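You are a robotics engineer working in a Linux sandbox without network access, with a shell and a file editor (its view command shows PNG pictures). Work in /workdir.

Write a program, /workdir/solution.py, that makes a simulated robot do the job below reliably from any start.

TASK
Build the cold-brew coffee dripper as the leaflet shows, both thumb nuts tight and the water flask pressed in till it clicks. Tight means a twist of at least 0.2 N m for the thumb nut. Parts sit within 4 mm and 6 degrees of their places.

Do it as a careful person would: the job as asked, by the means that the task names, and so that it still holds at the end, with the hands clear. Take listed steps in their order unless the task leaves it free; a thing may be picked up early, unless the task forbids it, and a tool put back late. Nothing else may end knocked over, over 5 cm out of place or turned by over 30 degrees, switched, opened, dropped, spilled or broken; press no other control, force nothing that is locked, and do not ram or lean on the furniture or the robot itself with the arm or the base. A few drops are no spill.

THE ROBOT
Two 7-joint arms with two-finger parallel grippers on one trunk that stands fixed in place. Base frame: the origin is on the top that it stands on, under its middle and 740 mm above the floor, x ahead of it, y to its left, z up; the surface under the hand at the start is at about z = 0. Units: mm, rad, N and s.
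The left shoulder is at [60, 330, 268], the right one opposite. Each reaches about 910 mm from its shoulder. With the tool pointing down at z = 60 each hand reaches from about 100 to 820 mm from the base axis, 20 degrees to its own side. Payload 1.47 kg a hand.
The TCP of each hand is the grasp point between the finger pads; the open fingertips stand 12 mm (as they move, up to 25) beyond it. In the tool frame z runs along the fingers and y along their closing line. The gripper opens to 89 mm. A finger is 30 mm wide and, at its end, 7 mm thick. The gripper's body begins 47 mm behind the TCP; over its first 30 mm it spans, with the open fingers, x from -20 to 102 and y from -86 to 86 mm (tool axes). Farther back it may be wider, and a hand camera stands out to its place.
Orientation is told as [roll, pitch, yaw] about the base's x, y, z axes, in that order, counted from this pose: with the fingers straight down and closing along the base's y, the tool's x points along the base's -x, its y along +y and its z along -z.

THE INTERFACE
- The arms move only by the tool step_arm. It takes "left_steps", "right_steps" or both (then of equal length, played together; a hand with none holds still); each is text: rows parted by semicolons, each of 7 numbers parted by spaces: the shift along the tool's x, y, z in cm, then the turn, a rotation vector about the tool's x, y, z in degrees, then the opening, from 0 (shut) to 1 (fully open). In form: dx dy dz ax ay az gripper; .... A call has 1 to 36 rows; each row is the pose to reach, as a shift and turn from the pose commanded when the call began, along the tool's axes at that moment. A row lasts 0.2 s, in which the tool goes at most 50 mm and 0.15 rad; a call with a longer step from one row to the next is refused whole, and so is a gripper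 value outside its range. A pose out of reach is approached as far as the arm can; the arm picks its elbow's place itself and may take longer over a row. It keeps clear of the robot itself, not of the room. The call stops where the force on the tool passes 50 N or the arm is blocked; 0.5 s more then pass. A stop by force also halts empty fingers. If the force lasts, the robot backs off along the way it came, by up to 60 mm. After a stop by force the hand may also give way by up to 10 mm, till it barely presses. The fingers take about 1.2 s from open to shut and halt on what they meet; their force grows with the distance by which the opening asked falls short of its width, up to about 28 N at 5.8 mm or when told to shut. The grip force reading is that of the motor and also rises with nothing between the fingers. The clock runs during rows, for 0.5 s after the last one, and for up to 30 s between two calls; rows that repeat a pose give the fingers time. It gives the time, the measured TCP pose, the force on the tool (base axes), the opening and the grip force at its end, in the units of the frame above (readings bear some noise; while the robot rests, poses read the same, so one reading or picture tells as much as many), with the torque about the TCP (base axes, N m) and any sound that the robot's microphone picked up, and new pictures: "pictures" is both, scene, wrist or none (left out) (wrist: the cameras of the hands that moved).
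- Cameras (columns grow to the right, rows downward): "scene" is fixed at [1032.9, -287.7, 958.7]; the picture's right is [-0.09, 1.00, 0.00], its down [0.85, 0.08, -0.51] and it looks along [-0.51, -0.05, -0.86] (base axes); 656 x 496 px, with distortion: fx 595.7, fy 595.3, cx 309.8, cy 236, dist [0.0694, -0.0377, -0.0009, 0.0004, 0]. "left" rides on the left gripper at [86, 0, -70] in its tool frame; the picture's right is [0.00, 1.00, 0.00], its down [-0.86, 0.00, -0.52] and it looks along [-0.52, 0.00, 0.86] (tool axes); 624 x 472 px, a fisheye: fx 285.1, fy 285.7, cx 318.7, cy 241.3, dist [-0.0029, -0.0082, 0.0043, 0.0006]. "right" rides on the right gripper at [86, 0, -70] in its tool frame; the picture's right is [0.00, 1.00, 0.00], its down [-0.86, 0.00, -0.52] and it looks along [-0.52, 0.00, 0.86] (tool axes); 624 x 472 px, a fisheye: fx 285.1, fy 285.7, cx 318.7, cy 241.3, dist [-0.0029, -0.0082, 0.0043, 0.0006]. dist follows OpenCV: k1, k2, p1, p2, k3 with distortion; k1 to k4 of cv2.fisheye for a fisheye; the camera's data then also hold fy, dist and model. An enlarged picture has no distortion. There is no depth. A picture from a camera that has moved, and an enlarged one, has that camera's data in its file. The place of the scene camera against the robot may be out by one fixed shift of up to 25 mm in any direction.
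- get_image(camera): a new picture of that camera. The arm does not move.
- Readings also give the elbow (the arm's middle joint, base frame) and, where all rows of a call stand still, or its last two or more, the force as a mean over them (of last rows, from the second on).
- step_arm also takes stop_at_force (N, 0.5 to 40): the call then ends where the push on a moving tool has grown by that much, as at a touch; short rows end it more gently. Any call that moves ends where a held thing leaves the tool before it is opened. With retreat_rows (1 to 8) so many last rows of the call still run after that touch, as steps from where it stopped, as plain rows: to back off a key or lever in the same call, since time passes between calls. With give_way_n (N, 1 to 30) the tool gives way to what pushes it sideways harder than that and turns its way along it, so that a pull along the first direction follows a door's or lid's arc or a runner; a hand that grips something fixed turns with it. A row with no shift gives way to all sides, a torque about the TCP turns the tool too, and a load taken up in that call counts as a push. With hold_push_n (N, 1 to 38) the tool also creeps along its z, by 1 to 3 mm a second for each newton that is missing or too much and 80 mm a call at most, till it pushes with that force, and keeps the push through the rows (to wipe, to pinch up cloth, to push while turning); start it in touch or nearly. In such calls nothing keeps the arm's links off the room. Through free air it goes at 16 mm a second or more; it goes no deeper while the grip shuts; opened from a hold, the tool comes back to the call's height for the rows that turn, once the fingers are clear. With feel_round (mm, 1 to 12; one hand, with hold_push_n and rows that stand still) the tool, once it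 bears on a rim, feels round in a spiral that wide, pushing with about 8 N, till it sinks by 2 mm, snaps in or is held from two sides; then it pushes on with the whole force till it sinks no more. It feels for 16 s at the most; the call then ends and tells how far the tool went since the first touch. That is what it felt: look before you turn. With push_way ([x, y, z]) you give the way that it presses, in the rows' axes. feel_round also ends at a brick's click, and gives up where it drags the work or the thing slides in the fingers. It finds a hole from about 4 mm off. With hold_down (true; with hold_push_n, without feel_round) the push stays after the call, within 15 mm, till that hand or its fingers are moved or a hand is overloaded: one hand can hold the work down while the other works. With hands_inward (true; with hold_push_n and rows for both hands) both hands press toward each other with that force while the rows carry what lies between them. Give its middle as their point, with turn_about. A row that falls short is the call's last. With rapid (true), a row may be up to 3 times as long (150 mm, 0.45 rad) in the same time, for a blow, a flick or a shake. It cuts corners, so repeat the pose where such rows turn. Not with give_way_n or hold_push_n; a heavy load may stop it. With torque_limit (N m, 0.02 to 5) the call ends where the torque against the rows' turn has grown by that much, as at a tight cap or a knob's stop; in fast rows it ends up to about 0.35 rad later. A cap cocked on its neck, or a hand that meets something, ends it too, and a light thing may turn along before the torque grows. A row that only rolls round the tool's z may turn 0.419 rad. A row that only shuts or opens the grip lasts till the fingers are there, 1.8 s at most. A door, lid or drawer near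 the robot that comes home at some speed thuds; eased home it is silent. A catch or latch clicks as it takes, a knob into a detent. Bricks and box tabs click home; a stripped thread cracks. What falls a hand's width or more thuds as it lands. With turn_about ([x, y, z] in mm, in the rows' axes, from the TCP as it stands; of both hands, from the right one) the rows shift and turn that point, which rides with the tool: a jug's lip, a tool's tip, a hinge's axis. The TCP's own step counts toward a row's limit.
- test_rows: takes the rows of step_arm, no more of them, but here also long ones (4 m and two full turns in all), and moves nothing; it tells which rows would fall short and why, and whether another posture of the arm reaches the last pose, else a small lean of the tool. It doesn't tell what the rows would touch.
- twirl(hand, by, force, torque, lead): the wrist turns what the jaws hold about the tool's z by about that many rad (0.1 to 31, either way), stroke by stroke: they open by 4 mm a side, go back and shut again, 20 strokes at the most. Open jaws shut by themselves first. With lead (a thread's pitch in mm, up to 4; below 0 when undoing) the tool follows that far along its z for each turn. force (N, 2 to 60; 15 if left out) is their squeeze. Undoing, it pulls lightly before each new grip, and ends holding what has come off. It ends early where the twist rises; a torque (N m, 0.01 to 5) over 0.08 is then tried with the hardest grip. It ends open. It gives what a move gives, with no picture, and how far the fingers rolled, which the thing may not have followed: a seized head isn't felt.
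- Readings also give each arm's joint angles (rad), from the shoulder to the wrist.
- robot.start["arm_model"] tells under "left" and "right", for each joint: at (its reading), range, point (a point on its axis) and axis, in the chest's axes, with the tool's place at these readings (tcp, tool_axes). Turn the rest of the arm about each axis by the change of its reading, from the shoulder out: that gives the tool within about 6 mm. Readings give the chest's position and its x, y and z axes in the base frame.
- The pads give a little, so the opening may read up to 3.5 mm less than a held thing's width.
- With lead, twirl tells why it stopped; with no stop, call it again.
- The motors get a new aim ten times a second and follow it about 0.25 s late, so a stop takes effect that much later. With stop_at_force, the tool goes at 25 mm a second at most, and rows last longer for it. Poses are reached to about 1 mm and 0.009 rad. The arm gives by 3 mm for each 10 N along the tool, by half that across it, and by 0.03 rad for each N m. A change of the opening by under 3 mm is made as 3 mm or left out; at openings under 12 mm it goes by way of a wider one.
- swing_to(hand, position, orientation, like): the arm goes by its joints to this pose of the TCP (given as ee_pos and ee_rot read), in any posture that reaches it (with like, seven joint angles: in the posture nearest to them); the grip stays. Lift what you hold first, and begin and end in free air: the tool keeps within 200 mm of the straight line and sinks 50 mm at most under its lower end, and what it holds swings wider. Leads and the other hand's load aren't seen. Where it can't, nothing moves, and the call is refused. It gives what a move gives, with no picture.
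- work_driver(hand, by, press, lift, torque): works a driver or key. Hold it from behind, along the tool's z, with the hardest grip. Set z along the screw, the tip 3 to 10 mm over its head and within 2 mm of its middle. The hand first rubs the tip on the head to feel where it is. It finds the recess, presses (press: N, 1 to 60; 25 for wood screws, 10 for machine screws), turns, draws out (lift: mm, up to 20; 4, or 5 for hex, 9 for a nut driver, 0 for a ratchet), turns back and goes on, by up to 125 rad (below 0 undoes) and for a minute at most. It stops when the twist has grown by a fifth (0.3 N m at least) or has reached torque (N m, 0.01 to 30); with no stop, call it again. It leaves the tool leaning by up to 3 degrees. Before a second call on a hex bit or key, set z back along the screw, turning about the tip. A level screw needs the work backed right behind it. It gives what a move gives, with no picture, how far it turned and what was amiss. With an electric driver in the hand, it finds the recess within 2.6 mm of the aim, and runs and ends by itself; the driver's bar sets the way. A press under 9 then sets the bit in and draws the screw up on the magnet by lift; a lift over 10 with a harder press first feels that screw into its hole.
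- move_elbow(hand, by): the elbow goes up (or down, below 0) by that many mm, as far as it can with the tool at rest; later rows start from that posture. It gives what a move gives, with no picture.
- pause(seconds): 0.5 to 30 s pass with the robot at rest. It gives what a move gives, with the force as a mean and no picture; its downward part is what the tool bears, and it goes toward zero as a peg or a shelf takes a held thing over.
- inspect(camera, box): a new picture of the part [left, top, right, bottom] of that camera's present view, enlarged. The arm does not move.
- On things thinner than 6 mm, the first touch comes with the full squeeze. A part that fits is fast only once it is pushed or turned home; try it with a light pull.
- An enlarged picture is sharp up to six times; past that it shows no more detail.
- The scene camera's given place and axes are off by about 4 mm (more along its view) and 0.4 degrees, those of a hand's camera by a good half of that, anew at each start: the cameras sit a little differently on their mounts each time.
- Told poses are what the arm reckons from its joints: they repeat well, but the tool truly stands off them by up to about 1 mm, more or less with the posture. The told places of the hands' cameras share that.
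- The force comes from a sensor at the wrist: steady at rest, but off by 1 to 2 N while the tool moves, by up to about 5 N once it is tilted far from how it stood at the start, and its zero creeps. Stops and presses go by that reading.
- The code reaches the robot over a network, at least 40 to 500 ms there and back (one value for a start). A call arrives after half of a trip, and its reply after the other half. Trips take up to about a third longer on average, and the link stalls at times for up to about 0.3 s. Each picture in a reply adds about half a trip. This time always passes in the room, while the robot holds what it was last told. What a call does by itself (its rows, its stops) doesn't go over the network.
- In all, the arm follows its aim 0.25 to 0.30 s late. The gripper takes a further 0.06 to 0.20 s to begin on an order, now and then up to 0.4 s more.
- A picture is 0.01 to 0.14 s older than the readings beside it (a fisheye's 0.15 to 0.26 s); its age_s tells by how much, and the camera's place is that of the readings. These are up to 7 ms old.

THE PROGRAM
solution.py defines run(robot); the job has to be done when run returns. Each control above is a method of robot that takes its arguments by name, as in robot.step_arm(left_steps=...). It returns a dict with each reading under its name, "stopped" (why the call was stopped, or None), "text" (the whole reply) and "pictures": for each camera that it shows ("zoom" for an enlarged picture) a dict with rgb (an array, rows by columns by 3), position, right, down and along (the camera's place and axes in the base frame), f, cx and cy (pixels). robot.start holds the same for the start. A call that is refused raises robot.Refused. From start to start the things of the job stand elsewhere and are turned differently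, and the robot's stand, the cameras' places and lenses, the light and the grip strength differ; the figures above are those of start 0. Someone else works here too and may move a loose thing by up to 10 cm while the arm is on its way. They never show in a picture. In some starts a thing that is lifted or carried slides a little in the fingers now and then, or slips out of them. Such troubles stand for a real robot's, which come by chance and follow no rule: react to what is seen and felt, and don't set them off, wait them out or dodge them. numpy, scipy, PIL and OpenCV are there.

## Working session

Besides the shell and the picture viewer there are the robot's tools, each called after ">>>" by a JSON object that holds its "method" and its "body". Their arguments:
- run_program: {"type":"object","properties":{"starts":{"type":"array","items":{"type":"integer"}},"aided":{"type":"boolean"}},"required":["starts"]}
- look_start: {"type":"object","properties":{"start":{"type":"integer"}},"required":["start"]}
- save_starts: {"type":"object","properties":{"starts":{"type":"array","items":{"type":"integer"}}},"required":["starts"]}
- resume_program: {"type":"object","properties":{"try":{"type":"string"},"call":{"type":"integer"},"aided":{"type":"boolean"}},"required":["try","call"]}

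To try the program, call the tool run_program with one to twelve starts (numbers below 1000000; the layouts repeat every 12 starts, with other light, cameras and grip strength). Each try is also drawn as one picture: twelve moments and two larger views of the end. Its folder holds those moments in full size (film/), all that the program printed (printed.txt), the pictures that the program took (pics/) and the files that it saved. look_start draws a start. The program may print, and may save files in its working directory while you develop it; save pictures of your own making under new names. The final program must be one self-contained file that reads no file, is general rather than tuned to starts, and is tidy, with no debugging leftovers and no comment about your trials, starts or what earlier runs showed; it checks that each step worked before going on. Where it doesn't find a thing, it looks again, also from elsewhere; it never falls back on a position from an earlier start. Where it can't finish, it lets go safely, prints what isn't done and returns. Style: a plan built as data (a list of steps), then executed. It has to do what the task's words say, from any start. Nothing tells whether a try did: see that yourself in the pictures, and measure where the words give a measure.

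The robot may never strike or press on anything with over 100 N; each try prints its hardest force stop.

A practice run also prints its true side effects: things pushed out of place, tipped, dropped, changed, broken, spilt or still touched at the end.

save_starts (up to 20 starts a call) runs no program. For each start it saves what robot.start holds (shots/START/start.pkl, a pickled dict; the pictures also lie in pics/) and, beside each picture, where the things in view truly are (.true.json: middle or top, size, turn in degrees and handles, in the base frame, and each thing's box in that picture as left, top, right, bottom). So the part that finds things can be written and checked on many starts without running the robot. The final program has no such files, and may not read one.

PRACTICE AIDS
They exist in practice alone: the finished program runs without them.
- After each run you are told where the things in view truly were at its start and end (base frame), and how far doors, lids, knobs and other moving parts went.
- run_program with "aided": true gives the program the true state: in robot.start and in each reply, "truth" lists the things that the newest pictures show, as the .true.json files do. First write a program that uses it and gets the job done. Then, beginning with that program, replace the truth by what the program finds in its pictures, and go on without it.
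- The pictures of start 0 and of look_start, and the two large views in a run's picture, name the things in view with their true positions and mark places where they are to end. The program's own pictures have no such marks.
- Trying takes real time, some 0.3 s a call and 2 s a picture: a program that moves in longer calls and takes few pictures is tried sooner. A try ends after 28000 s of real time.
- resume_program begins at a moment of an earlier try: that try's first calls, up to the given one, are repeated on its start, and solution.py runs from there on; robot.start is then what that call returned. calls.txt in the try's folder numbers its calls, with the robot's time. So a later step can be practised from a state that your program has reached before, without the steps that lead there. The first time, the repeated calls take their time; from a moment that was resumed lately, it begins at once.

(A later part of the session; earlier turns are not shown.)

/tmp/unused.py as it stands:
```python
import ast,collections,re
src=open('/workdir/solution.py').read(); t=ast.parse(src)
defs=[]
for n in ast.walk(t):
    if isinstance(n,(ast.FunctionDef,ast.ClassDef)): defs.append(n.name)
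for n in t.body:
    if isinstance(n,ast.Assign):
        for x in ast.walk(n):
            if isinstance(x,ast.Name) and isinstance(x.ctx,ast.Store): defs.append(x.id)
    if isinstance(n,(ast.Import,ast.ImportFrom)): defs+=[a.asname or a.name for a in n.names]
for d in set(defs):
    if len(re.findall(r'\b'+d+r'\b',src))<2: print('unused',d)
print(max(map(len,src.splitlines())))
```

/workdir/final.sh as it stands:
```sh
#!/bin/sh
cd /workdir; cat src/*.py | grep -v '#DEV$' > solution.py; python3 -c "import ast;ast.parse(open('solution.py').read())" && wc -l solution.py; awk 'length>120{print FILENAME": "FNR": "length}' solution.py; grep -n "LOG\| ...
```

>>> {"method": "resume_program", "body": {"try": "048_start191", "call": 374}}

```text
start 191: the program ran to its end; ended at 1171 s after 226 calls; force stops 0; side effects: none; picture: runs/052_start191/film.png
truly, at the start (base frame, mm): stepped post middle [438.0, -184.0, 27.0], turned 56.0 degrees; stepped post middle [484.0, -138.0, 27.0], turned 56.0 degrees; small carafe middle [105.0, -212.0, 45.0], turned 21.0 degrees; wide shelf middle [509.0, -396.0, 24.0], turned -135.0 degrees; grounds glass middle [279.0, -110.0, 46.0], turned -125.0 degrees; drip sieve middle [368.0, 11.0, 31.0], turned 165.0 degrees; narrow shelf middle [587.0, -474.0, 24.0], turned -135.0 degrees; drip valve middle [135.0, 67.0, 17.0], turned 49.0 degrees; flask lid middle [79.0, -106.0, 26.0], turned -17.0 degrees; thumb nut middle [693.0, -492.0, 8.0], turned -125.0 degrees; thumb nut middle [619.0, -567.0, 8.0], turned -145.0 degrees; water flask middle [191.0, -309.0, 32.0], turned -149.0 degrees; dripper plinth middle [354.0, -269.0, 30.0], turned 135.0 degrees; dripper leaflet middle [349.0, -678.0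, 133.0], turned 147.0 degrees; dripper parts board middle [396.0, -226.0, 20.0], turned 135.0 degrees
truly, at the end (base frame, mm): stepped post middle [301.0, -216.0, 142.0], turned -135.0 degrees; stepped post middle [407.0, -321.0, 142.0], turned -135.0 degrees; small carafe middle [353.0, -268.0, 84.0], turned 10.0 degrees; wide shelf middle [354.0, -269.0, 146.0], turned -45.0 degrees; grounds glass middle [354.0, -269.0, 164.0], turned -139.0 degrees; drip sieve middle [368.0, 11.0, 31.0], turned 165.0 degrees; narrow shelf middle [587.0, -474.0, 24.0], turned -135.0 degrees; drip valve middle [135.0, 67.0, 17.0], turned 49.0 degrees; flask lid middle [79.0, -106.0, 26.0], turned -17.0 degrees; thumb nut middle [693.0, -492.0, 8.0], turned -125.0 degrees; thumb nut middle [619.0, -567.0, 8.0], turned -145.0 degrees; water flask middle [191.0, -309.0, 32.0], turned -149.0 degrees; filter jug middle [-10.0, -915.0, 235.0], turned -135.0 degrees; dripper leaflet middle [349.0, -678.0, 133.0], turned 147.0 degrees
OK
```

```bash
cd /workdir; sed -n '/===== set in the wide/,$p' runs/052_start191/log.txt | cut -c1-200 | head -40; grep -c "leant\|hardest press\|blocked" runs/052_start191/log.txt; ./final.sh; python3 /tmp/unused.py; diff dev/final_046.py solution.py
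```

```text
===== set in the wide shelf
RELAY
   [135] t1004 step_arm r {'right_steps': 1} -> [340.0, 11.8, 158.8] F[-0.4, -1.2, 0.0] g0.0  
   [136] t1010 swing_to r {} -> [471.4, -176.3, 127.0] F[1.5, -1.2, -0.7] g0.0  
  fit#10 track wide shelf | 0.90 p1.2 [ 0.9  0.7 -0.1] [ 0.4 -0.4  0. ]
   [139] t1016 step_arm r {'right_steps': 7, 'stop_at_force': 6} -> [446.8, -201.0, 73.8] F[1.4, -1.2, -0.6] g0.0  
  fit#11 track wide shelf | 0.86 p1.2 [ 0.3 -0.2 -0. ] [-0.1  0.3 -0. ]
   [142] t1020 step_arm r {'right_steps': 9, 'stop_at_force': 6} -> [433.4, -216.3, 44.9] F[1.4, -1.1, -0.7] g0.0  
   [143] t1023 step_arm r {'right_steps': 12, 'stop_at_force': 8} -> [465.1, -184.5, 44.7] F[1.3, -1.2, -0.7] g0.0  
   [144] t1024 step_arm r {'right_steps': 1} -> [465.1, -184.6, 44.9] F[1.4, -1.1, -0.7] g0.0  
   [145] t1029 step_arm r {'right_steps': 10, 'stop_at_force': 8} -> [505.4, -144.7, 127.6] F[1.3, -1.1, -0.8] g0.0  
   [146] t1031 step_arm r {'right_steps': 1} -> [505.4, -144.6, 127.5] F[1.5, -1.0, -0.7] g88.7  
   [147] t1034 swing_to r {} -> [470.9, -208.2, 212.4] F[0.4, -0.8, -1.1] g88.7  
   [150] t1040 swing_to r {} -> [407.0, -146.2, 200.5] F[-0.1, -0.7, -0.1] g88.7  
  fit#12 examine wide shelf | 0.27 p3 [ 0.1 -1.   1.7] [-0.9 -0.6  2.7]
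  fit#13 examine wide shelf | 0.93 p3 [ 0.  -0.   0.1] [-0.2  0.3 -0.1]
   [153] t1050 swing_to r {} -> [575.3, -34.9, 225.0] F[-0.5, -1.5, 0.7] g88.7  
   [154] t1053 swing_to r {} -> [455.7, -195.9, 98.9] F[0.2, -0.4, -0.8] g88.7  
  fit#14 track wide shelf | 0.92 p1.2 [2.  0.3 0.1] [-0.2  0.   0. ]
   [157] t1056 step_arm r {'right_steps': 3, 'stop_at_force': 6} -> [457.5, -194.6, 73.6] F[0.4, -0.6, -0.7] g88.7  
  fit#15 track wide shelf | 0.90 p1.2 [-0.1  0.1 -0.3] [ 0. -0.  0.]
   [160] t1061 step_arm r {'right_steps': 9, 'stop_at_force': 6} -> [457.6, -195.4, 39.7] F[0.4, -1.1, -0.7] g88.7  
   [161] t1063 step_arm r {'right_steps': 1} -> [457.4, -195.1, 39.9] F[0.2, -0.8, -0.5] g74.1  
   [162] t1066 step_arm r {'right_steps': 5, 'stop_at_force': 15} -> [457.1, -195.5, 89.5] F[0.2, -0.5, -1.1] g74.1  
  fit#16 track_held wide shelf | 0.92 p0.3 [-0.1 -0.4  0.1] [-0.6 -0.2 -0. ]
   [165] t1070 swing_to r {} -> [404.3, -178.7, 367.6] F[-0.7, -1.2, -1.3] g74.1  
   [166] t1072 swing_to r {} -> [445.6, -123.2, 461.2] F[-1.6, -2.4, -0.8] g74.1  
   [167] t1073 swing_to r {} -> [473.1, -123.4, 577.3] F[-2.3, -3.4, -0.2] g74.1  
   [168] t1074 swing_to r {} -> [484.2, -178.6, 678.2] F[-2.4, -4.6, 1.1] g74.1  
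   [169] t1076 swing_to r {} -> [482.4, -259.5, 727.4] F[-2.5, -4.1, 1.4] g74.1  
   [170] t1078 swing_to r {} -> [525.6, -310.6, 536.2] F[-1.7, -2.2, 0.7] g74.1  
   [171] t1080 swing_to r {} -> [352.8, -268.3, 330.8] F[0.2, -0.7, -1.2] g74.1  
   [172] t1082 step_arm r {'right_steps': 3} -> [313.9, -307.9, 330.7] F[0.3, -0.6, -1.4] g74.1  
  fit#17 track_held wide shelf | 0.94 p3 [-2.1  0.3  0.8] [ 0.1  0.1 -2.3]
  fit#18 track_dripper plinth | 0.68 p1.2 [-0.2 -0.  -0.8] [-0.   0.   0.1]
   miss [ 38.82  37.25 -32.89] h 171.89 turn 2.27
   [175] t1090 step_arm r {'right_steps': 13, 'stop_at_force': 5} -> [353.2, -270.0, 298.6] F[0.3, -0.8, -1.2] g74.1  
  fit#19 track_held wide shelf | 0.93 p0.3 [-0.  -0.1 -0. ] [ 0.1  0.  -0.1]
  fit#20 track_dripper plinth | 0.65 p0.5 [0.2 0.2 0.2] [-0.1  0.  -0. ]
   miss [  0.45   0.22 -33.99] h 138.99 turn 0.39
0
2677 solution.py
unused __call__
120
77a78,85
> def yaw_of(direction):
>     return np.arctan2(direction[1], direction[0])
> 
> 
> def levelled(pose):
>     return frame(pose[:3, 3], spin(2, yaw_of(pose[:3, 0])))
> 
> 
1228a1237,1244
>     def ignoring(self, bodies):
>         everything, self.bodies[:] = list(self.bodies), [body for body in self.bodies if body not in bodies]
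>         try:
>             yield
>         finally:
>             self.bodies[:] = everything
> 
>     @contextlib.contextmanager
1388a1405,1438
>     def overhang(self, points):
>         """How far points lie beyond the edge of the board."""
>         return np.max(np.abs(to_local(self.one(BOARD).pose, points)[..., :2]) - BOARD.shape.box[1, :2], -1)
> 
>     def slides(self, shelf):
>         """The level shifts that give the ring of a shelf more room and keep it on the board, the best first."""
>         skin, things = to_world(shelf.pose, shelf.shape.skin(9)) + 2 * Z, self.things(shelf)
>         rim = skin[np.linalg.norm(skin - shelf.middle, axis=1) < shelf.kind.grip[2] / 2 + 3]
>         standing = [other for other in things if other.kind not in (BOARD, TABLE, FIXTURES)]
>         gains = []
>         for bearing, length in itertools.product(np.radians(range(0, 360, 15)), (45, 70, 150)):
>             shift = length * heading(bearing)
>             room = gaps(skin + np.linspace(0, shift, 15)[:, None], things).min(1)
>             gain = gaps(rim + shift, standing, 45).min() - gaps(rim, standing, 45).min()
>             if gain > 10 and room.min() > min(0, room[0]) - 1 and self.overhang(shelf.middle + shift) < -8:
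>                 gains.append((gain - length / 20, shift))
>         return [shift for _, shift in sorted(gains, key=merit_of, reverse=True)]
> 
>     def dragging(self, shelf):
>         """A visit of a corner of the shut fingers to the hole of a shelf, and a shift that draws it clear; or None."""
>         for shift, depth, side, sense in itertools.product(self.slides(shelf), (10, 6, 1.5), SIDES, (1, -1)):
>             axes = spin(2, yaw_of(sense * shift)) @ spin(1, sense * 0.6) @ POINTING_DOWN
>             pose = frame(shelf.middle - depth * Z - axes @ [-sense * PAD_HALF_WIDTH, 0, fingertip(0)], axes)
>             backs = np.array([shifted(pose, -way * axes[:, 2]) for way in range(10, 101, 10)])
>             way = np.array([*backs[::-3], *(shifted(pose, part) for part in np.linspace(0, shift, 15)),
>                             shifted(backs[-1], shift)])
>             if hand_gaps(way, 0, self.obstacles(shelf)).min() < SNUG or hand_gaps(pose, 0, [shelf]) < 0.5:
>                 continue
>             for cost, joints in self.good_postures(side, way[0]):
>                 path = follow(side, joints, way)
>                 if path is not None and self.arm_gaps(side, path).min() > 0:
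>                     return Visit(side, pose, inverse(pose) @ shelf.pose, 1.0, backs, backs, joints, joints, cost), shift
>         return None
> 
1417,1418c1467
<             middles = carried(tool_pose(arm.side, joints) @ arm.grip, arm.held.shape.middle[None])[:, 0]
<             overhang = np.max(np.abs(to_local(self.one(BOARD).pose, middles)[:, :2]) - BOARD.shape.box[1, :2], 1)
---
>             overhang = self.overhang(carried(tool_pose(arm.side, joints) @ arm.grip, arm.held.shape.middle[None])[:, 0])
1785,1792d1833
< def yaw_of(direction):
<     return np.arctan2(direction[1], direction[0])
< 
< 
< def levelled(pose):
<     return frame(pose[:3, 3], spin(2, yaw_of(pose[:3, 0])))
< 
< 
2245a2287,2308
>     def hindrances(self, body, entry, others):
>         """Those of some other parts that stand near a part, the nearest first, if it can be taken up but for them."""
>         distances = {other: gaps(around(other, 0), [body], 99).min() for other in others}
>         near = sorted((other for other in others if distances[other] < 70), key=distances.get)
>         seats = sum(self.resting_places(body), [])
>         with self.planner.ignoring(near):
>             return near if near and self.planner.transfer(body, seats, entry=entry) else []
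> 
>     def draw_clear(self, shelf):
>         """Draws a shelf that is hemmed in into the open by its hole; tells whether there was a way."""
>         way = self.planner.dragging(shelf)
>         if not way:
>             return False
>         visit, shift = way
>         arm = self.approach(shelf, visit)
>         self.rig.step(arm, straight(arm.pose, shifted(arm.pose, shift), 4), stop_at_force=8)
>         shelf.pose = arm.pose @ visit.grip
>         self.release(arm, visit)
>         if not self.scout.examine(shelf):
>             raise Astray(shelf, "didn't come along with the hand")
>         return True
> 
2397a2461,2471
>     def remedies(self, step, parts):
>         """Tries one means after another to get at parts that lie wrong or are hemmed in; yields whether each served."""
>         hands, others = self.hands, [body for body in self.loose() if body not in parts]
>         for body in parts:
>             yield hands.relay(body, self.depth(step, body), hands.stopovers(body, self.seat(step), step.kind is NUT))
>         for body in parts:
>             for other in hands.hindrances(body, self.depth(step, body), others):
>                 yield hands.relay(other, self.depth(step, other), hands.resting_places(other))
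>         for body in parts:
>             yield body.kind.folds == 2 and not self.depth(step, body) and hands.draw_clear(body)
> 
2399c2473
<         """Takes up a part in a grip that suits its seat; one that lies wrong, or is hemmed in, is first moved."""
---
>         """Takes up a part in a grip that suits its seat."""
2407,2411c2481
<             distances = {body: gaps(around(body, 0), parts, 99).min() for body in self.loose() if body not in parts}
<             neighbours = sorted((body for body in distances if distances[body] < 70), key=distances.get)
<             moves = [(body, self.hands.stopovers(body, self.seat(step), step.kind is NUT)) for body in parts]
<             moves += [(body, self.hands.resting_places(body)) for body in neighbours]
<             if not any(self.hands.relay(body, self.depth(step, body), groups) for body, groups in moves):
---
>             if not any(self.remedies(step, parts)):
```

```bash
cd /workdir; cp solution.py dev/final_053.py; rm -rf dev/src_053; cp -r src dev/src_053; head -20 solution.py
```

```text
"""Builds the cold-brew coffee dripper of the leaflet."""

import collections
import contextlib
import copy
import functools
import itertools
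from dataclasses import dataclass

import cv2
import numpy as np
from scipy import ndimage
from scipy.sparse import csgraph
from scipy.spatial.transform import Rotation

# ---------------------------------------------------------------- geometry

X, Y, Z = AXES = np.eye(3)
```

>>> {"method": "run_program", "body": {"starts": [203,204,205,206,207,208,209,210,211,212,213,214]}}

```text
start 203: the program ran to its end; ended at 1343 s after 632 calls; force stops 0; side effects: none; picture: runs/053_start203/film.png
truly, at the start (base frame, mm): stepped post middle [438.0, -184.0, 27.0], turned 56.0 degrees; stepped post middle [484.0, -138.0, 27.0], turned 56.0 degrees; small carafe middle [105.0, -212.0, 45.0], turned 21.0 degrees; wide shelf middle [509.0, -396.0, 24.0], turned -135.0 degrees; grounds glass middle [279.0, -110.0, 46.0], turned -125.0 degrees; drip sieve middle [368.0, 11.0, 31.0], turned 165.0 degrees; narrow shelf middle [587.0, -474.0, 24.0], turned -135.0 degrees; drip valve middle [135.0, 67.0, 17.0], turned 49.0 degrees; flask lid middle [79.0, -106.0, 26.0], turned -17.0 degrees; thumb nut middle [693.0, -492.0, 8.0], turned -125.0 degrees; thumb nut middle [620.0, -567.0, 8.0], turned -145.0 degrees; water flask middle [191.0, -309.0, 32.0], turned -149.0 degrees; dripper leaflet middle [349.0, -678.0, 133.0], turned 147.0 degrees; dripper parts board middle [396.0, -226.0, 20.0], turned 135.0 degrees; dripper plinth middle [354.0, -269.0, 30.0], turned 135.0 degrees
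truly, at the end (base frame, mm): stepped post middle [301.0, -216.0, 142.0], turned -137.0 degrees; stepped post middle [407.0, -322.0, 142.0], turned -138.0 degrees; small carafe middle [354.0, -268.0, 84.0], turned -8.0 degrees; wide shelf middle [354.0, -269.0, 146.0], turned 135.0 degrees; grounds glass middle [355.0, -269.0, 164.0], turned -155.0 degrees; drip sieve middle [354.0, -269.0, 194.0], turned 135.0 degrees; narrow shelf middle [353.0, -268.0, 246.0], turned -45.0 degrees; drip valve middle [354.0, -269.0, 246.0], turned 132.0 degrees; flask lid middle [354.0, -269.0, 348.0], turned -77.0 degrees; thumb nut middle [301.0, -216.0, 259.0], turned -106.0 degrees; thumb nut middle [407.0, -322.0, 259.0], turned -130.0 degrees; water flask middle [354.0, -269.0, 298.0], turned -130.0 degrees; water filter funnel middle [-28.0, -933.0, 339.0], turned -135.0 degrees; filter jug middle [-10.0, -915.0, 235.0], turned -135.0 degrees; dripper leaflet middle [349.0, -678.0, 133.0], turned 147.0 degrees
The dripper is built.

start 204: the program ran to its end; ended at 1295 s after 633 calls; force stops 0; side effects: none; picture: runs/053_start204/film.png
truly, at the start (base frame, mm): stepped post middle [438.0, -184.0, 27.0], turned 51.0 degrees; stepped post middle [484.0, -138.0, 27.0], turned 51.0 degrees; small carafe middle [196.0, -309.0, 44.0], turned 161.0 degrees; wide shelf middle [509.0, -396.0, 24.0], turned -135.0 degrees; grounds glass middle [225.0, -95.0, 46.0], turned 175.0 degrees; drip sieve middle [378.0, 0.0, 31.0], turned -56.0 degrees; narrow shelf middle [587.0, -474.0, 24.0], turned -135.0 degrees; drip valve middle [170.0, -218.0, 34.0], turned -98.0 degrees; flask lid middle [77.0, -112.0, 26.0], turned 15.0 degrees; thumb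 nut middle [709.0, -375.0, 19.0], turned -100.0 degrees; thumb nut middle [697.0, -249.0, 8.0], turned 62.0 degrees; water flask middle [200.0, 70.0, 40.0], turned -165.0 degrees; dripper leaflet middle [377.0, -683.0, 133.0], turned 137.0 degrees; dripper plinth middle [354.0, -269.0, 30.0], turned 135.0 degrees; dripper parts board middle [396.0, -226.0, 20.0], turned 135.0 degrees
truly, at the end (base frame, mm): stepped post middle [300.0, -215.0, 142.0], turned -137.0 degrees; stepped post middle [407.0, -322.0, 142.0], turned -137.0 degrees; small carafe middle [355.0, -268.0, 84.0], turned -129.0 degrees; wide shelf middle [354.0, -268.0, 146.0], turned 135.0 degrees; grounds glass middle [355.0, -268.0, 164.0], turned 130.0 degrees; drip sieve middle [356.0, -267.0, 194.0], turned -85.0 degrees; narrow shelf middle [354.0, -269.0, 246.0], turned -45.0 degrees; drip valve middle [354.0, -268.0, 246.0], turned -23.0 degrees; flask lid middle [354.0, -268.0, 348.0], turned -58.0 degrees; thumb nut middle [407.0, -322.0, 259.0], turned -96.0 degrees; thumb nut middle [300.0, -216.0, 259.0], turned 53.0 degrees; water flask middle [354.0, -268.0, 298.0], turned 5.0 degrees; water filter funnel middle [-28.0, -933.0, 339.0], turned -135.0 degrees; filter jug middle [-10.0, -915.0, 235.0], turned -135.0 degrees; dripper leaflet middle [377.0, -683.0, 133.0], turned 137.0 degrees
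The dripper is built.

start 205: the program ran to its end; ended at 1336 s after 707 calls; force stops 0; side effects: none; picture: runs/053_start205/film.png
truly, at the start (base frame, mm): stepped post middle [438.0, -184.0, 27.0], turned 51.0 degrees; stepped post middle [484.0, -138.0, 27.0], turned 51.0 degrees; small carafe middle [127.0, -230.0, 45.0], turned -125.0 degrees; wide shelf middle [509.0, -396.0, 24.0], turned -135.0 degrees; grounds glass middle [262.0, -85.0, 46.0], turned 135.0 degrees; drip sieve middle [185.0, -153.0, 31.0], turned -174.0 degrees; narrow shelf middle [587.0, -474.0, 24.0], turned -135.0 degrees; drip valve middle [246.0, 11.0, 34.0], turned -59.0 degrees; flask lid middle [113.0, -85.0, 26.0], turned 135.0 degrees; thumb nut middle [450.0, -20.0, 8.0], turned 45.0 degrees; thumb nut middle [629.0, -232.0, 19.0], turned 2.0 degrees; water flask middle [328.0, -30.0, 40.0], turned 175.0 degrees; dripper leaflet middle [402.0, -713.0, 133.0], turned 140.0 degrees; dripper plinth middle [354.0, -269.0, 30.0], turned 135.0 degrees; dripper parts board middle [396.0, -226.0, 20.0], turned 135.0 degrees
truly, at the end (base frame, mm): stepped post middle [407.0, -322.0, 142.0], turned -138.0 degrees; stepped post middle [301.0, -216.0, 142.0], turned -137.0 degrees; small carafe middle [354.0, -268.0, 84.0], turned -160.0 degrees; wide shelf middle [354.0, -269.0, 146.0], turned 135.0 degrees; grounds glass middle [354.0, -269.0, 164.0], turned 105.0 degrees; drip sieve middle [356.0, -268.0, 194.0], turned -145.0 degrees; narrow shelf middle [354.0, -268.0, 246.0], turned -45.0 degrees; drip valve middle [353.0, -268.0, 246.0], turned -119.0 degrees; flask lid middle [354.0, -268.0, 348.0], turned 75.0 degrees; thumb nut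 middle [407.0, -322.0, 259.0], turned 35.0 degrees; thumb nut middle [301.0, -216.0, 259.0], turned 141.0 degrees; water flask middle [353.0, -268.0, 298.0], turned 26.0 degrees; filter jug middle [-10.0, -915.0, 235.0], turned -135.0 degrees; dripper leaflet middle [402.0, -713.0, 133.0], turned 140.0 degrees
set in the first nut: the thumb nut isn't where it was
The dripper is built.

start 206: the program ran to its end; ended at 1322 s after 626 calls; force stops 0; side effects: none; picture: runs/053_start206/film.png
truly, at the start (base frame, mm): stepped post middle [438.0, -184.0, 27.0], turned 52.0 degrees; stepped post middle [484.0, -138.0, 27.0], turned 52.0 degrees; small carafe middle [83.0, -130.0, 50.0], turned 120.0 degrees; wide shelf middle [509.0, -396.0, 24.0], turned -135.0 degrees; grounds glass middle [203.0, 93.0, 46.0], turned 11.0 degrees; drip sieve middle [456.0, -26.0, 27.0], turned -176.0 degrees; narrow shelf middle [587.0, -474.0, 24.0], turned -135.0 degrees; drip valve middle [356.0, 85.0, 17.0], turned 23.0 degrees; flask lid middle [148.0, -45.0, 26.0], turned 82.0 degrees; thumb nut middle [371.0, -424.0, 19.0], turned -159.0 degrees; thumb nut middle [718.0, -284.0, 8.0], turned -159.0 degrees; water flask middle [178.0, -292.0, 32.0], turned -112.0 degrees; dripper leaflet middle [388.0, -686.0, 133.0], turned 137.0 degrees; dripper plinth middle [354.0, -269.0, 30.0], turned 135.0 degrees; dripper parts board middle [396.0, -226.0, 20.0], turned 135.0 degrees
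truly, at the end (base frame, mm): stepped post middle [406.0, -322.0, 142.0], turned -136.0 degrees; stepped post middle [301.0, -216.0, 142.0], turned -137.0 degrees; small carafe middle [355.0, -268.0, 84.0], turned 150.0 degrees; wide shelf middle [354.0, -268.0, 146.0], turned 135.0 degrees; grounds glass middle [354.0, -268.0, 164.0], turned -64.0 degrees; drip sieve middle [355.0, -267.0, 194.0], turned 156.0 degrees; narrow shelf middle [354.0, -269.0, 246.0], turned -44.0 degrees; drip valve middle [354.0, -269.0, 246.0], turned -126.0 degrees; flask lid middle [354.0, -268.0, 348.0], turned 37.0 degrees; thumb nut middle [406.0, -322.0, 259.0], turned -153.0 degrees; thumb nut middle [301.0, -216.0, 259.0], turned -155.0 degrees; water flask middle [354.0, -269.0, 298.0], turned -179.0 degrees; filter jug middle [-10.0, -915.0, 235.0], turned -135.0 degrees; dripper leaflet middle [388.0, -686.0, 133.0], turned 137.0 degrees
The dripper is built.

start 207: the program ran to its end; ended at 1551 s after 639 calls; force stops 0; side effects: none; picture: runs/053_start207/film.png
truly, at the start (base frame, mm): stepped post middle [438.0, -184.0, 27.0], turned 53.0 degrees; stepped post middle [484.0, -138.0, 27.0], turned 53.0 degrees; small carafe middle [165.0, -144.0, 50.0], turned -52.0 degrees; wide shelf middle [509.0, -396.0, 24.0], turned -135.0 degrees; grounds glass middle [334.0, -28.0, 46.0], turned 79.0 degrees; drip sieve middle [403.0, 32.0, 26.0], turned 128.0 degrees; narrow shelf middle [587.0, -474.0, 24.0], turned -135.0 degrees; drip valve middle [91.0, -181.0, 23.0], turned -117.0 degrees; flask lid middle [185.0, 123.0, 20.0], turned -166.0 degrees; thumb nut middle [704.0, -268.0, 8.0], turned 177.0 degrees; thumb nut middle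 [516.0, -90.0, 11.0], turned 130.0 degrees; water flask middle [208.0, -67.0, 40.0], turned 134.0 degrees; dripper leaflet middle [376.0, -657.0, 133.0], turned 135.0 degrees; dripper parts board middle [396.0, -226.0, 20.0], turned 135.0 degrees; dripper plinth middle [354.0, -269.0, 30.0], turned 135.0 degrees
truly, at the end (base frame, mm): stepped post middle [407.0, -322.0, 142.0], turned -138.0 degrees; stepped post middle [301.0, -216.0, 142.0], turned -137.0 degrees; small carafe middle [352.0, -269.0, 84.0], turned -98.0 degrees; wide shelf middle [354.0, -269.0, 146.0], turned 135.0 degrees; grounds glass middle [354.0, -268.0, 164.0], turned 19.0 degrees; drip sieve middle [355.0, -268.0, 194.0], turned 97.0 degrees; narrow shelf middle [354.0, -269.0, 246.0], turned -44.0 degrees; drip valve middle [354.0, -268.0, 246.0], turned -86.0 degrees; flask lid middle [354.0, -268.0, 348.0], turned 146.0 degrees; thumb nut middle [301.0, -216.0, 259.0], turned 166.0 degrees; thumb nut middle [407.0, -322.0, 259.0], turned 102.0 degrees; water flask middle [354.0, -268.0, 298.0], turned -93.0 degrees; water filter funnel middle [-28.0, -933.0, 339.0], turned -135.0 degrees; filter jug middle [-10.0, -915.0, 235.0], turned -135.0 degrees; dripper leaflet middle [376.0, -657.0, 133.0], turned 135.0 degrees
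The dripper is built.

start 208: the program ran to its end; ended at 1383 s after 652 calls; force stops 0; side effects: none; picture: runs/053_start208/film.png
truly, at the start (base frame, mm): stepped post middle [438.0, -184.0, 27.0], turned 57.0 degrees; stepped post middle [484.0, -138.0, 27.0], turned 57.0 degrees; small carafe middle [116.0, -227.0, 44.0], turned -127.0 degrees; wide shelf middle [509.0, -396.0, 24.0], turned -135.0 degrees; grounds glass middle [274.0, -109.0, 46.0], turned -136.0 degrees; drip sieve middle [368.0, 2.0, 31.0], turned -92.0 degrees; narrow shelf middle [587.0, -474.0, 24.0], turned -135.0 degrees; drip valve middle [177.0, 117.0, 23.0], turned 128.0 degrees; flask lid middle [113.0, -85.0, 26.0], turned 135.0 degrees; thumb nut middle [708.0, -371.0, 19.0], turned -97.0 degrees; thumb nut middle [714.0, -457.0, 8.0], turned 50.0 degrees; water flask middle [197.0, -146.0, 40.0], turned -146.0 degrees; dripper parts board middle [396.0, -226.0, 20.0], turned 135.0 degrees; dripper plinth middle [354.0, -269.0, 30.0], turned 135.0 degrees; dripper leaflet middle [404.0, -712.0, 133.0], turned 123.0 degrees
truly, at the end (base frame, mm): stepped post middle [300.0, -215.0, 142.0], turned -137.0 degrees; stepped post middle [407.0, -322.0, 142.0], turned -137.0 degrees; small carafe middle [354.0, -268.0, 84.0], turned -158.0 degrees; wide shelf middle [354.0, -269.0, 146.0], turned 135.0 degrees; grounds glass middle [354.0, -269.0, 164.0], turned -151.0 degrees; drip sieve middle [355.0, -269.0, 194.0], turned -123.0 degrees; narrow shelf middle [355.0, -268.0, 246.0], turned -45.0 degrees; drip valve middle [355.0, -268.0, 246.0], turned -157.0 degrees; flask lid middle [355.0, -268.0, 348.0], turned 75.0 degrees; thumb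 nut middle [407.0, -322.0, 259.0], turned -107.0 degrees; thumb nut middle [300.0, -215.0, 259.0], turned 70.0 degrees; water flask middle [355.0, -268.0, 298.0], turned 83.0 degrees; filter jug middle [-10.0, -915.0, 235.0], turned -135.0 degrees; dripper leaflet middle [404.0, -712.0, 133.0], turned 123.0 degrees
The dripper is built.

start 209: the program ran to its end; ended at 1618 s after 753 calls; force stops 0; side effects: none; picture: runs/053_start209/film.png
truly, at the start (base frame, mm): stepped post middle [438.0, -184.0, 27.0], turned 48.0 degrees; stepped post middle [484.0, -138.0, 27.0], turned 48.0 degrees; small carafe middle [190.0, -343.0, 28.0], turned -36.0 degrees; wide shelf middle [509.0, -396.0, 24.0], turned -135.0 degrees; grounds glass middle [284.0, -90.0, 46.0], turned 23.0 degrees; drip sieve middle [160.0, 96.0, 25.0], turned -120.0 degrees; narrow shelf middle [587.0, -474.0, 24.0], turned -135.0 degrees; drip valve middle [204.0, 48.0, 28.0], turned 110.0 degrees; flask lid middle [88.0, -186.0, 21.0], turned -43.0 degrees; thumb nut middle [474.0, -68.0, 19.0], turned 70.0 degrees; thumb nut middle [343.0, -407.0, 19.0], turned -152.0 degrees; water flask middle [134.0, 13.0, 40.0], turned 144.0 degrees; dripper parts board middle [396.0, -226.0, 20.0], turned 135.0 degrees; dripper plinth middle [354.0, -269.0, 30.0], turned 135.0 degrees; dripper leaflet middle [355.0, -697.0, 133.0], turned 121.0 degrees
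truly, at the end (base frame, mm): stepped post middle [301.0, -216.0, 142.0], turned -137.0 degrees; stepped post middle [407.0, -322.0, 142.0], turned -137.0 degrees; small carafe middle [354.0, -268.0, 84.0], turned 6.0 degrees; wide shelf middle [354.0, -269.0, 146.0], turned 135.0 degrees; grounds glass middle [354.0, -268.0, 164.0], turned -22.0 degrees; drip sieve middle [356.0, -267.0, 194.0], turned -43.0 degrees; narrow shelf middle [354.0, -268.0, 246.0], turned -45.0 degrees; drip valve middle [354.0, -267.0, 246.0], turned -153.0 degrees; flask lid middle [354.0, -267.0, 348.0], turned 3.0 degrees; thumb nut middle [301.0, -216.0, 259.0], turned 30.0 degrees; thumb nut middle [407.0, -322.0, 259.0], turned -147.0 degrees; water flask middle [354.0, -267.0, 298.0], turned 110.0 degrees; filter jug middle [-10.0, -915.0, 235.0], turned -135.0 degrees; dripper leaflet middle [355.0, -697.0, 133.0], turned 121.0 degrees
The dripper is built.

start 210: the program ran to its end; ended at 1459 s after 673 calls; force stops 0; side effects: none; picture: runs/053_start210/film.png
truly, at the start (base frame, mm): stepped post middle [438.0, -184.0, 27.0], turned 48.0 degrees; stepped post middle [484.0, -138.0, 27.0], turned 48.0 degrees; small carafe middle [365.0, -20.0, 50.0], turned 44.0 degrees; wide shelf middle [509.0, -396.0, 24.0], turned -135.0 degrees; grounds glass middle [246.0, -96.0, 46.0], turned -102.0 degrees; drip sieve middle [211.0, 93.0, 31.0], turned -66.0 degrees; narrow shelf middle [587.0, -474.0, 24.0], turned -135.0 degrees; drip valve middle [120.0, -72.0, 34.0], turned -10.0 degrees; flask lid middle [71.0, -160.0, 22.0], turned -39.0 degrees; thumb nut middle [646.0, -245.0, 19.0], turned -39.0 degrees; thumb nut middle [712.0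, -287.0, 12.0], turned 155.0 degrees; water flask middle [167.0, -241.0, 40.0], turned -116.0 degrees; dripper leaflet middle [440.0, -704.0, 133.0], turned 137.0 degrees; dripper parts board middle [396.0, -226.0, 20.0], turned 135.0 degrees; dripper plinth middle [354.0, -269.0, 30.0], turned 135.0 degrees
truly, at the end (base frame, mm): stepped post middle [301.0, -216.0, 142.0], turned -137.0 degrees; stepped post middle [407.0, -322.0, 142.0], turned -137.0 degrees; small carafe middle [355.0, -269.0, 84.0], turned 0.0 degrees; wide shelf middle [354.0, -269.0, 146.0], turned 135.0 degrees; grounds glass middle [354.0, -269.0, 164.0], turned -147.0 degrees; drip sieve middle [356.0, -270.0, 194.0], turned -126.0 degrees; narrow shelf middle [354.0, -268.0, 246.0], turned -45.0 degrees; drip valve middle [354.0, -268.0, 246.0], turned -25.0 degrees; flask lid middle [354.0, -268.0, 348.0], turned 36.0 degrees; thumb nut middle [301.0, -216.0, 259.0], turned -49.0 degrees; thumb nut middle [407.0, -322.0, 259.0], turned -85.0 degrees; water flask middle [354.0, -268.0, 298.0], turned -71.0 degrees; water filter funnel middle [-28.0, -933.0, 339.0], turned -135.0 degrees; filter jug middle [-10.0, -915.0, 235.0], turned -135.0 degrees
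set in the flask: the right arm finds no way
The dripper is built.

start 211: the program ran to its end; ended at 1357 s after 656 calls; force stops 0; side effects: none; picture: runs/053_start211/film.png
truly, at the start (base frame, mm): stepped post middle [438.0, -184.0, 27.0], turned 50.0 degrees; stepped post middle [484.0, -138.0, 27.0], turned 50.0 degrees; small carafe middle [208.0, -191.0, 50.0], turned 4.0 degrees; wide shelf middle [509.0, -396.0, 24.0], turned -135.0 degrees; grounds glass middle [262.0, -49.0, 46.0], turned 153.0 degrees; drip sieve middle [126.0, -122.0, 31.0], turned -61.0 degrees; narrow shelf middle [587.0, -474.0, 24.0], turned -135.0 degrees; drip valve middle [173.0, 101.0, 23.0], turned -108.0 degrees; flask lid middle [98.0, -206.0, 17.0], turned 50.0 degrees; thumb nut middle [586.0, -156.0, 8.0], turned -168.0 degrees; thumb nut middle [627.0, -201.0, 11.0], turned 152.0 degrees; water flask middle [123.0, 7.0, 40.0], turned -89.0 degrees; dripper leaflet middle [392.0, -665.0, 133.0], turned 137.0 degrees; dripper parts board middle [396.0, -226.0, 20.0], turned 135.0 degrees; dripper plinth middle [354.0, -269.0, 30.0], turned 135.0 degrees
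truly, at the end (base frame, mm): stepped post middle [301.0, -216.0, 142.0], turned -137.0 degrees; stepped post middle [407.0, -322.0, 142.0], turned -138.0 degrees; small carafe middle [355.0, -269.0, 84.0], turned -41.0 degrees; wide shelf middle [354.0, -269.0, 146.0], turned 135.0 degrees; grounds glass middle [354.0, -269.0, 164.0], turned 108.0 degrees; drip sieve middle [356.0, -269.0, 194.0], turned -47.0 degrees; narrow shelf middle [354.0, -268.0, 246.0], turned -45.0 degrees; drip valve middle [355.0, -268.0, 246.0], turned -122.0 degrees; flask lid middle [354.0, -268.0, 348.0], turned 95.0 degrees; thumb nut middle [407.0, -322.0, 259.0], turned -164.0 degrees; thumb nut middle [301.0, -216.0, 259.0], turned 147.0 degrees; water flask middle [355.0, -268.0, 298.0], turned 134.0 degrees; filter jug middle [-10.0, -915.0, 235.0], turned -135.0 degrees; dripper leaflet middle [392.0, -665.0, 133.0], turned 137.0 degrees
set in the flask: the flask has moved
The dripper is built.

start 212: the program ran to its end; ended at 1390 s after 634 calls; force stops 0; side effects: none; picture: runs/053_start212/film.png
truly, at the start (base frame, mm): stepped post middle [438.0, -184.0, 27.0], turned 53.0 degrees; stepped post middle [484.0, -138.0, 27.0], turned 53.0 degrees; small carafe middle [178.0, -286.0, 45.0], turned -22.0 degrees; wide shelf middle [509.0, -396.0, 24.0], turned -135.0 degrees; grounds glass middle [234.0, -169.0, 46.0], turned 165.0 degrees; drip sieve middle [130.0, 48.0, 27.0], turned 14.0 degrees; narrow shelf middle [587.0, -474.0, 24.0], turned -135.0 degrees; drip valve middle [83.0, -175.0, 23.0], turned 176.0 degrees; flask lid middle [212.0, 96.0, 26.0], turned 147.0 degrees; thumb nut middle [507.0, -81.0, 11.0], turned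 122.0 degrees; thumb nut middle [767.0, -332.0, 8.0], turned 25.0 degrees; water flask middle [250.0, 9.0, 40.0], turned -169.0 degrees; dripper leaflet middle [368.0, -650.0, 133.0], turned 144.0 degrees; dripper plinth middle [354.0, -269.0, 30.0], turned 135.0 degrees; dripper parts board middle [396.0, -226.0, 20.0], turned 135.0 degrees
truly, at the end (base frame, mm): stepped post middle [407.0, -322.0, 142.0], turned -138.0 degrees; stepped post middle [301.0, -216.0, 142.0], turned -138.0 degrees; small carafe middle [354.0, -268.0, 84.0], turned 59.0 degrees; wide shelf middle [354.0, -269.0, 146.0], turned 135.0 degrees; grounds glass middle [354.0, -269.0, 164.0], turned 151.0 degrees; drip sieve middle [355.0, -269.0, 194.0], turned 55.0 degrees; narrow shelf middle [354.0, -268.0, 246.0], turned -45.0 degrees; drip valve middle [353.0, -268.0, 246.0], turned -154.0 degrees; flask lid middle [353.0, -268.0, 348.0], turned 102.0 degrees; thumb nut middle [407.0, -322.0, 259.0], turned 82.0 degrees; thumb nut middle [301.0, -216.0, 259.0], turned 29.0 degrees; water flask middle [353.0, -268.0, 298.0], turned 63.0 degrees; filter jug middle [-10.0, -915.0, 235.0], turned -135.0 degrees; dripper leaflet middle [368.0, -650.0, 133.0], turned 144.0 degrees
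The dripper is built.

start 213: the program ran to its end; ended at 1781 s after 786 calls; force stops 0; side effects: none; picture: runs/053_start213/film.png
truly, at the start (base frame, mm): stepped post middle [438.0, -184.0, 27.0], turned 55.0 degrees; stepped post middle [484.0, -138.0, 27.0], turned 55.0 degrees; small carafe middle [137.0, -255.0, 42.0], turned -99.0 degrees; wide shelf middle [509.0, -396.0, 24.0], turned -135.0 degrees; grounds glass middle [157.0, 156.0, 28.0], turned 46.0 degrees; drip sieve middle [340.0, 29.0, 31.0], turned 12.0 degrees; narrow shelf middle [587.0, -474.0, 24.0], turned -135.0 degrees; drip valve middle [255.0, 9.0, 34.0], turned -139.0 degrees; flask lid middle [78.0, -183.0, 20.0], turned -169.0 degrees; thumb nut middle [774.0, -427.0, 8.0], turned 11.0 degrees; thumb nut middle [607.0, -149.0, 8.0], turned 83.0 degrees; water flask middle [306.0, -76.0, 40.0], turned -53.0 degrees; dripper parts board middle [396.0, -226.0, 20.0], turned 135.0 degrees; dripper plinth middle [354.0, -269.0, 30.0], turned 135.0 degrees
truly, at the end (base frame, mm): stepped post middle [300.0, -216.0, 142.0], turned -137.0 degrees; stepped post middle [407.0, -322.0, 142.0], turned -137.0 degrees; small carafe middle [353.0, -269.0, 84.0], turned -99.0 degrees; wide shelf middle [353.0, -269.0, 146.0], turned 135.0 degrees; grounds glass middle [353.0, -269.0, 164.0], turned -134.0 degrees; drip sieve middle [354.0, -267.0, 194.0], turned -34.0 degrees; narrow shelf middle [353.0, -268.0, 246.0], turned -45.0 degrees; drip valve middle [354.0, -269.0, 246.0], turned 177.0 degrees; flask lid middle [354.0, -269.0, 348.0], turned -154.0 degrees; thumb nut middle [407.0, -322.0, 259.0], turned -21.0 degrees; thumb nut middle [300.0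, -215.0, 259.0], turned -167.0 degrees; water flask middle [354.0, -269.0, 298.0], turned 98.0 degrees; water filter funnel middle [-28.0, -933.0, 339.0], turned -135.0 degrees; dripper leaflet middle [348.0, -666.0, 133.0], turned 140.0 degrees; filter jug middle [-10.0, -915.0, 235.0], turned -135.0 degrees
The dripper is built.

start 214: the program ran to its end; ended at 1524 s after 691 calls; force stops 0; side effects: none; picture: runs/053_start214/film.png
truly, at the start (base frame, mm): stepped post middle [438.0, -184.0, 27.0], turned 58.0 degrees; stepped post middle [484.0, -138.0, 27.0], turned 58.0 degrees; small carafe middle [210.0, -170.0, 50.0], turned -126.0 degrees; wide shelf middle [509.0, -396.0, 24.0], turned -135.0 degrees; grounds glass middle [331.0, 0.0, 46.0], turned -36.0 degrees; drip sieve middle [172.0, 92.0, 27.0], turned -72.0 degrees; narrow shelf middle [587.0, -474.0, 24.0], turned -135.0 degrees; drip valve middle [330.0, 96.0, 23.0], turned -34.0 degrees; flask lid middle [163.0, -252.0, 22.0], turned 40.0 degrees; thumb nut middle [673.0, -348.0, 19.0], turned -8.0 degrees; thumb nut middle [722.0, -411.0, 19.0], turned 24.0 degrees; water flask middle [117.0, -101.0, 40.0], turned 134.0 degrees; dripper leaflet middle [343.0, -680.0, 133.0], turned 135.0 degrees; dripper parts board middle [396.0, -226.0, 20.0], turned 135.0 degrees; dripper plinth middle [354.0, -269.0, 30.0], turned 135.0 degrees
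truly, at the end (base frame, mm): stepped post middle [301.0, -216.0, 142.0], turned -137.0 degrees; stepped post middle [407.0, -322.0, 142.0], turned -136.0 degrees; small carafe middle [354.0, -268.0, 84.0], turned -156.0 degrees; wide shelf middle [354.0, -269.0, 146.0], turned 135.0 degrees; grounds glass middle [355.0, -269.0, 164.0], turned -95.0 degrees; drip sieve middle [356.0, -268.0, 194.0], turned 19.0 degrees; narrow shelf middle [354.0, -268.0, 246.0], turned -45.0 degrees; drip valve middle [354.0, -269.0, 246.0], turned 44.0 degrees; flask lid middle [354.0, -268.0, 348.0], turned 105.0 degrees; thumb nut middle [301.0, -216.0, 259.0], turned -4.0 degrees; thumb nut middle [407.0, -322.0, 259.0], turned 16.0 degrees; water flask middle [354.0, -269.0, 298.0], turned 112.0 degrees; filter jug middle [-10.0, -915.0, 235.0], turned -135.0 degrees; dripper leaflet middle [343.0, -680.0, 133.0], turned 135.0 degrees
set in the flask: the flask slipped out of the fingers
The dripper is built.
```

```bash
cd /workdir; cmp solution.py runs/053_start214/solution.py && cmp solution.py dev/final_053.py && echo same; grep -n "open(\|pickle\|truth\|LOG\|#DEV" solution.py | grep -v "rig.open\|self.open\|def open"; grep -n "print(" solution.py; for s in runs/053_start*; do echo "$s: $(tr '\n' '|' < $s/printed.txt)"; done; awk 'length>120' solution.py | wc -l
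```

```text
same
2390:                print(f"{step.title}: {setback}")
2677:    print("Not done: " + "; ".join(step.title for step in left) if left else "The dripper is built.")
runs/053_start203: The dripper is built.|
runs/053_start204: The dripper is built.|
runs/053_start205: set in the first nut: the thumb nut isn't where it was|The dripper is built.|
runs/053_start206: The dripper is built.|
runs/053_start207: The dripper is built.|
runs/053_start208: The dripper is built.|
runs/053_start209: The dripper is built.|
runs/053_start210: set in the flask: the right arm finds no way|The dripper is built.|
runs/053_start211: set in the flask: the flask has moved|The dripper is built.|
runs/053_start212: The dripper is built.|
runs/053_start213: The dripper is built.|
runs/053_start214: set in the flask: the flask slipped out of the fingers|The dripper is built.|
0
```

View /workdir/runs/053_start214/film.png

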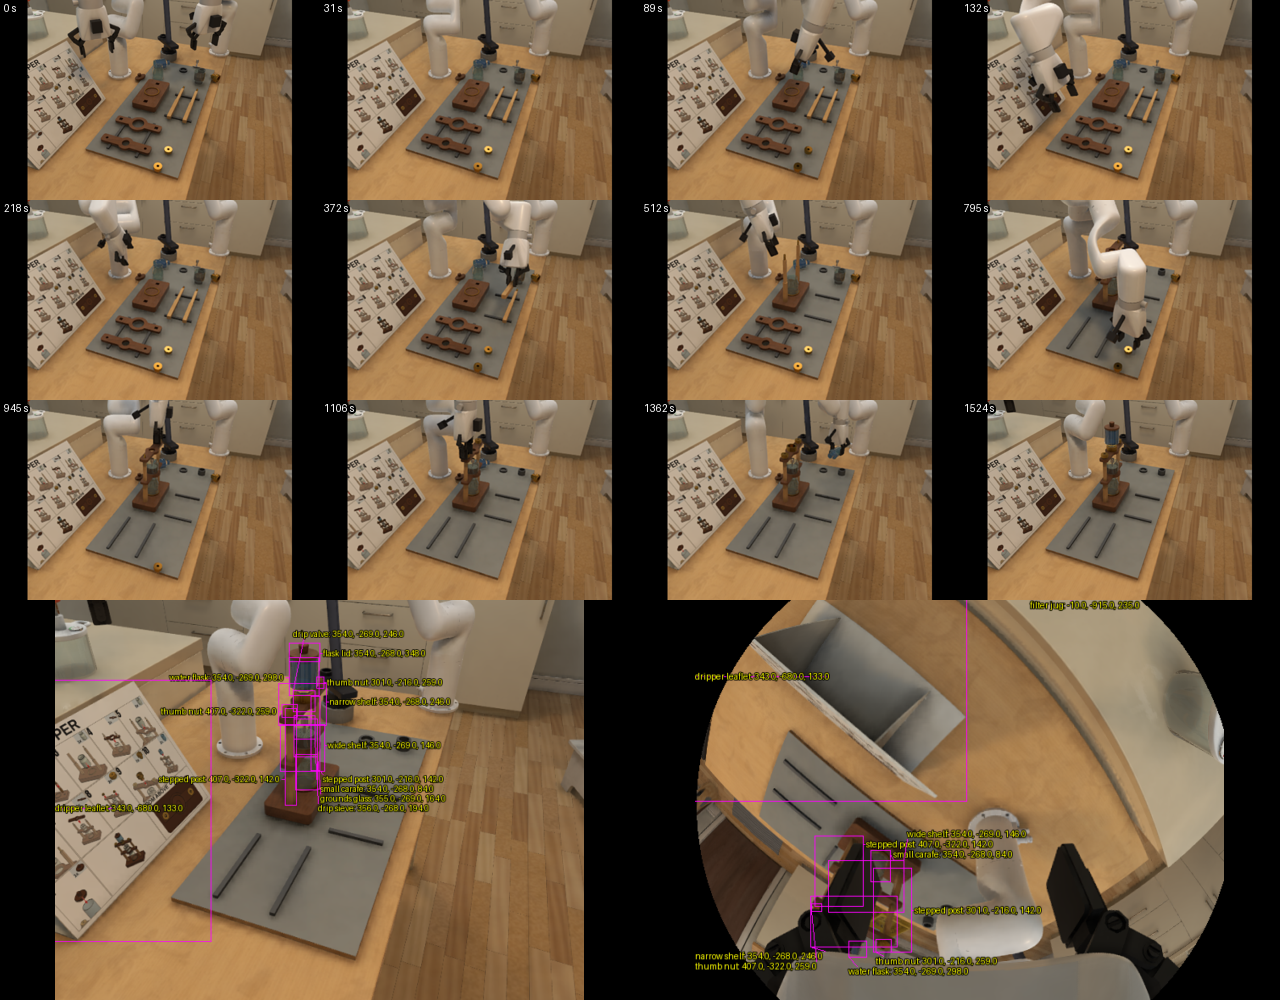

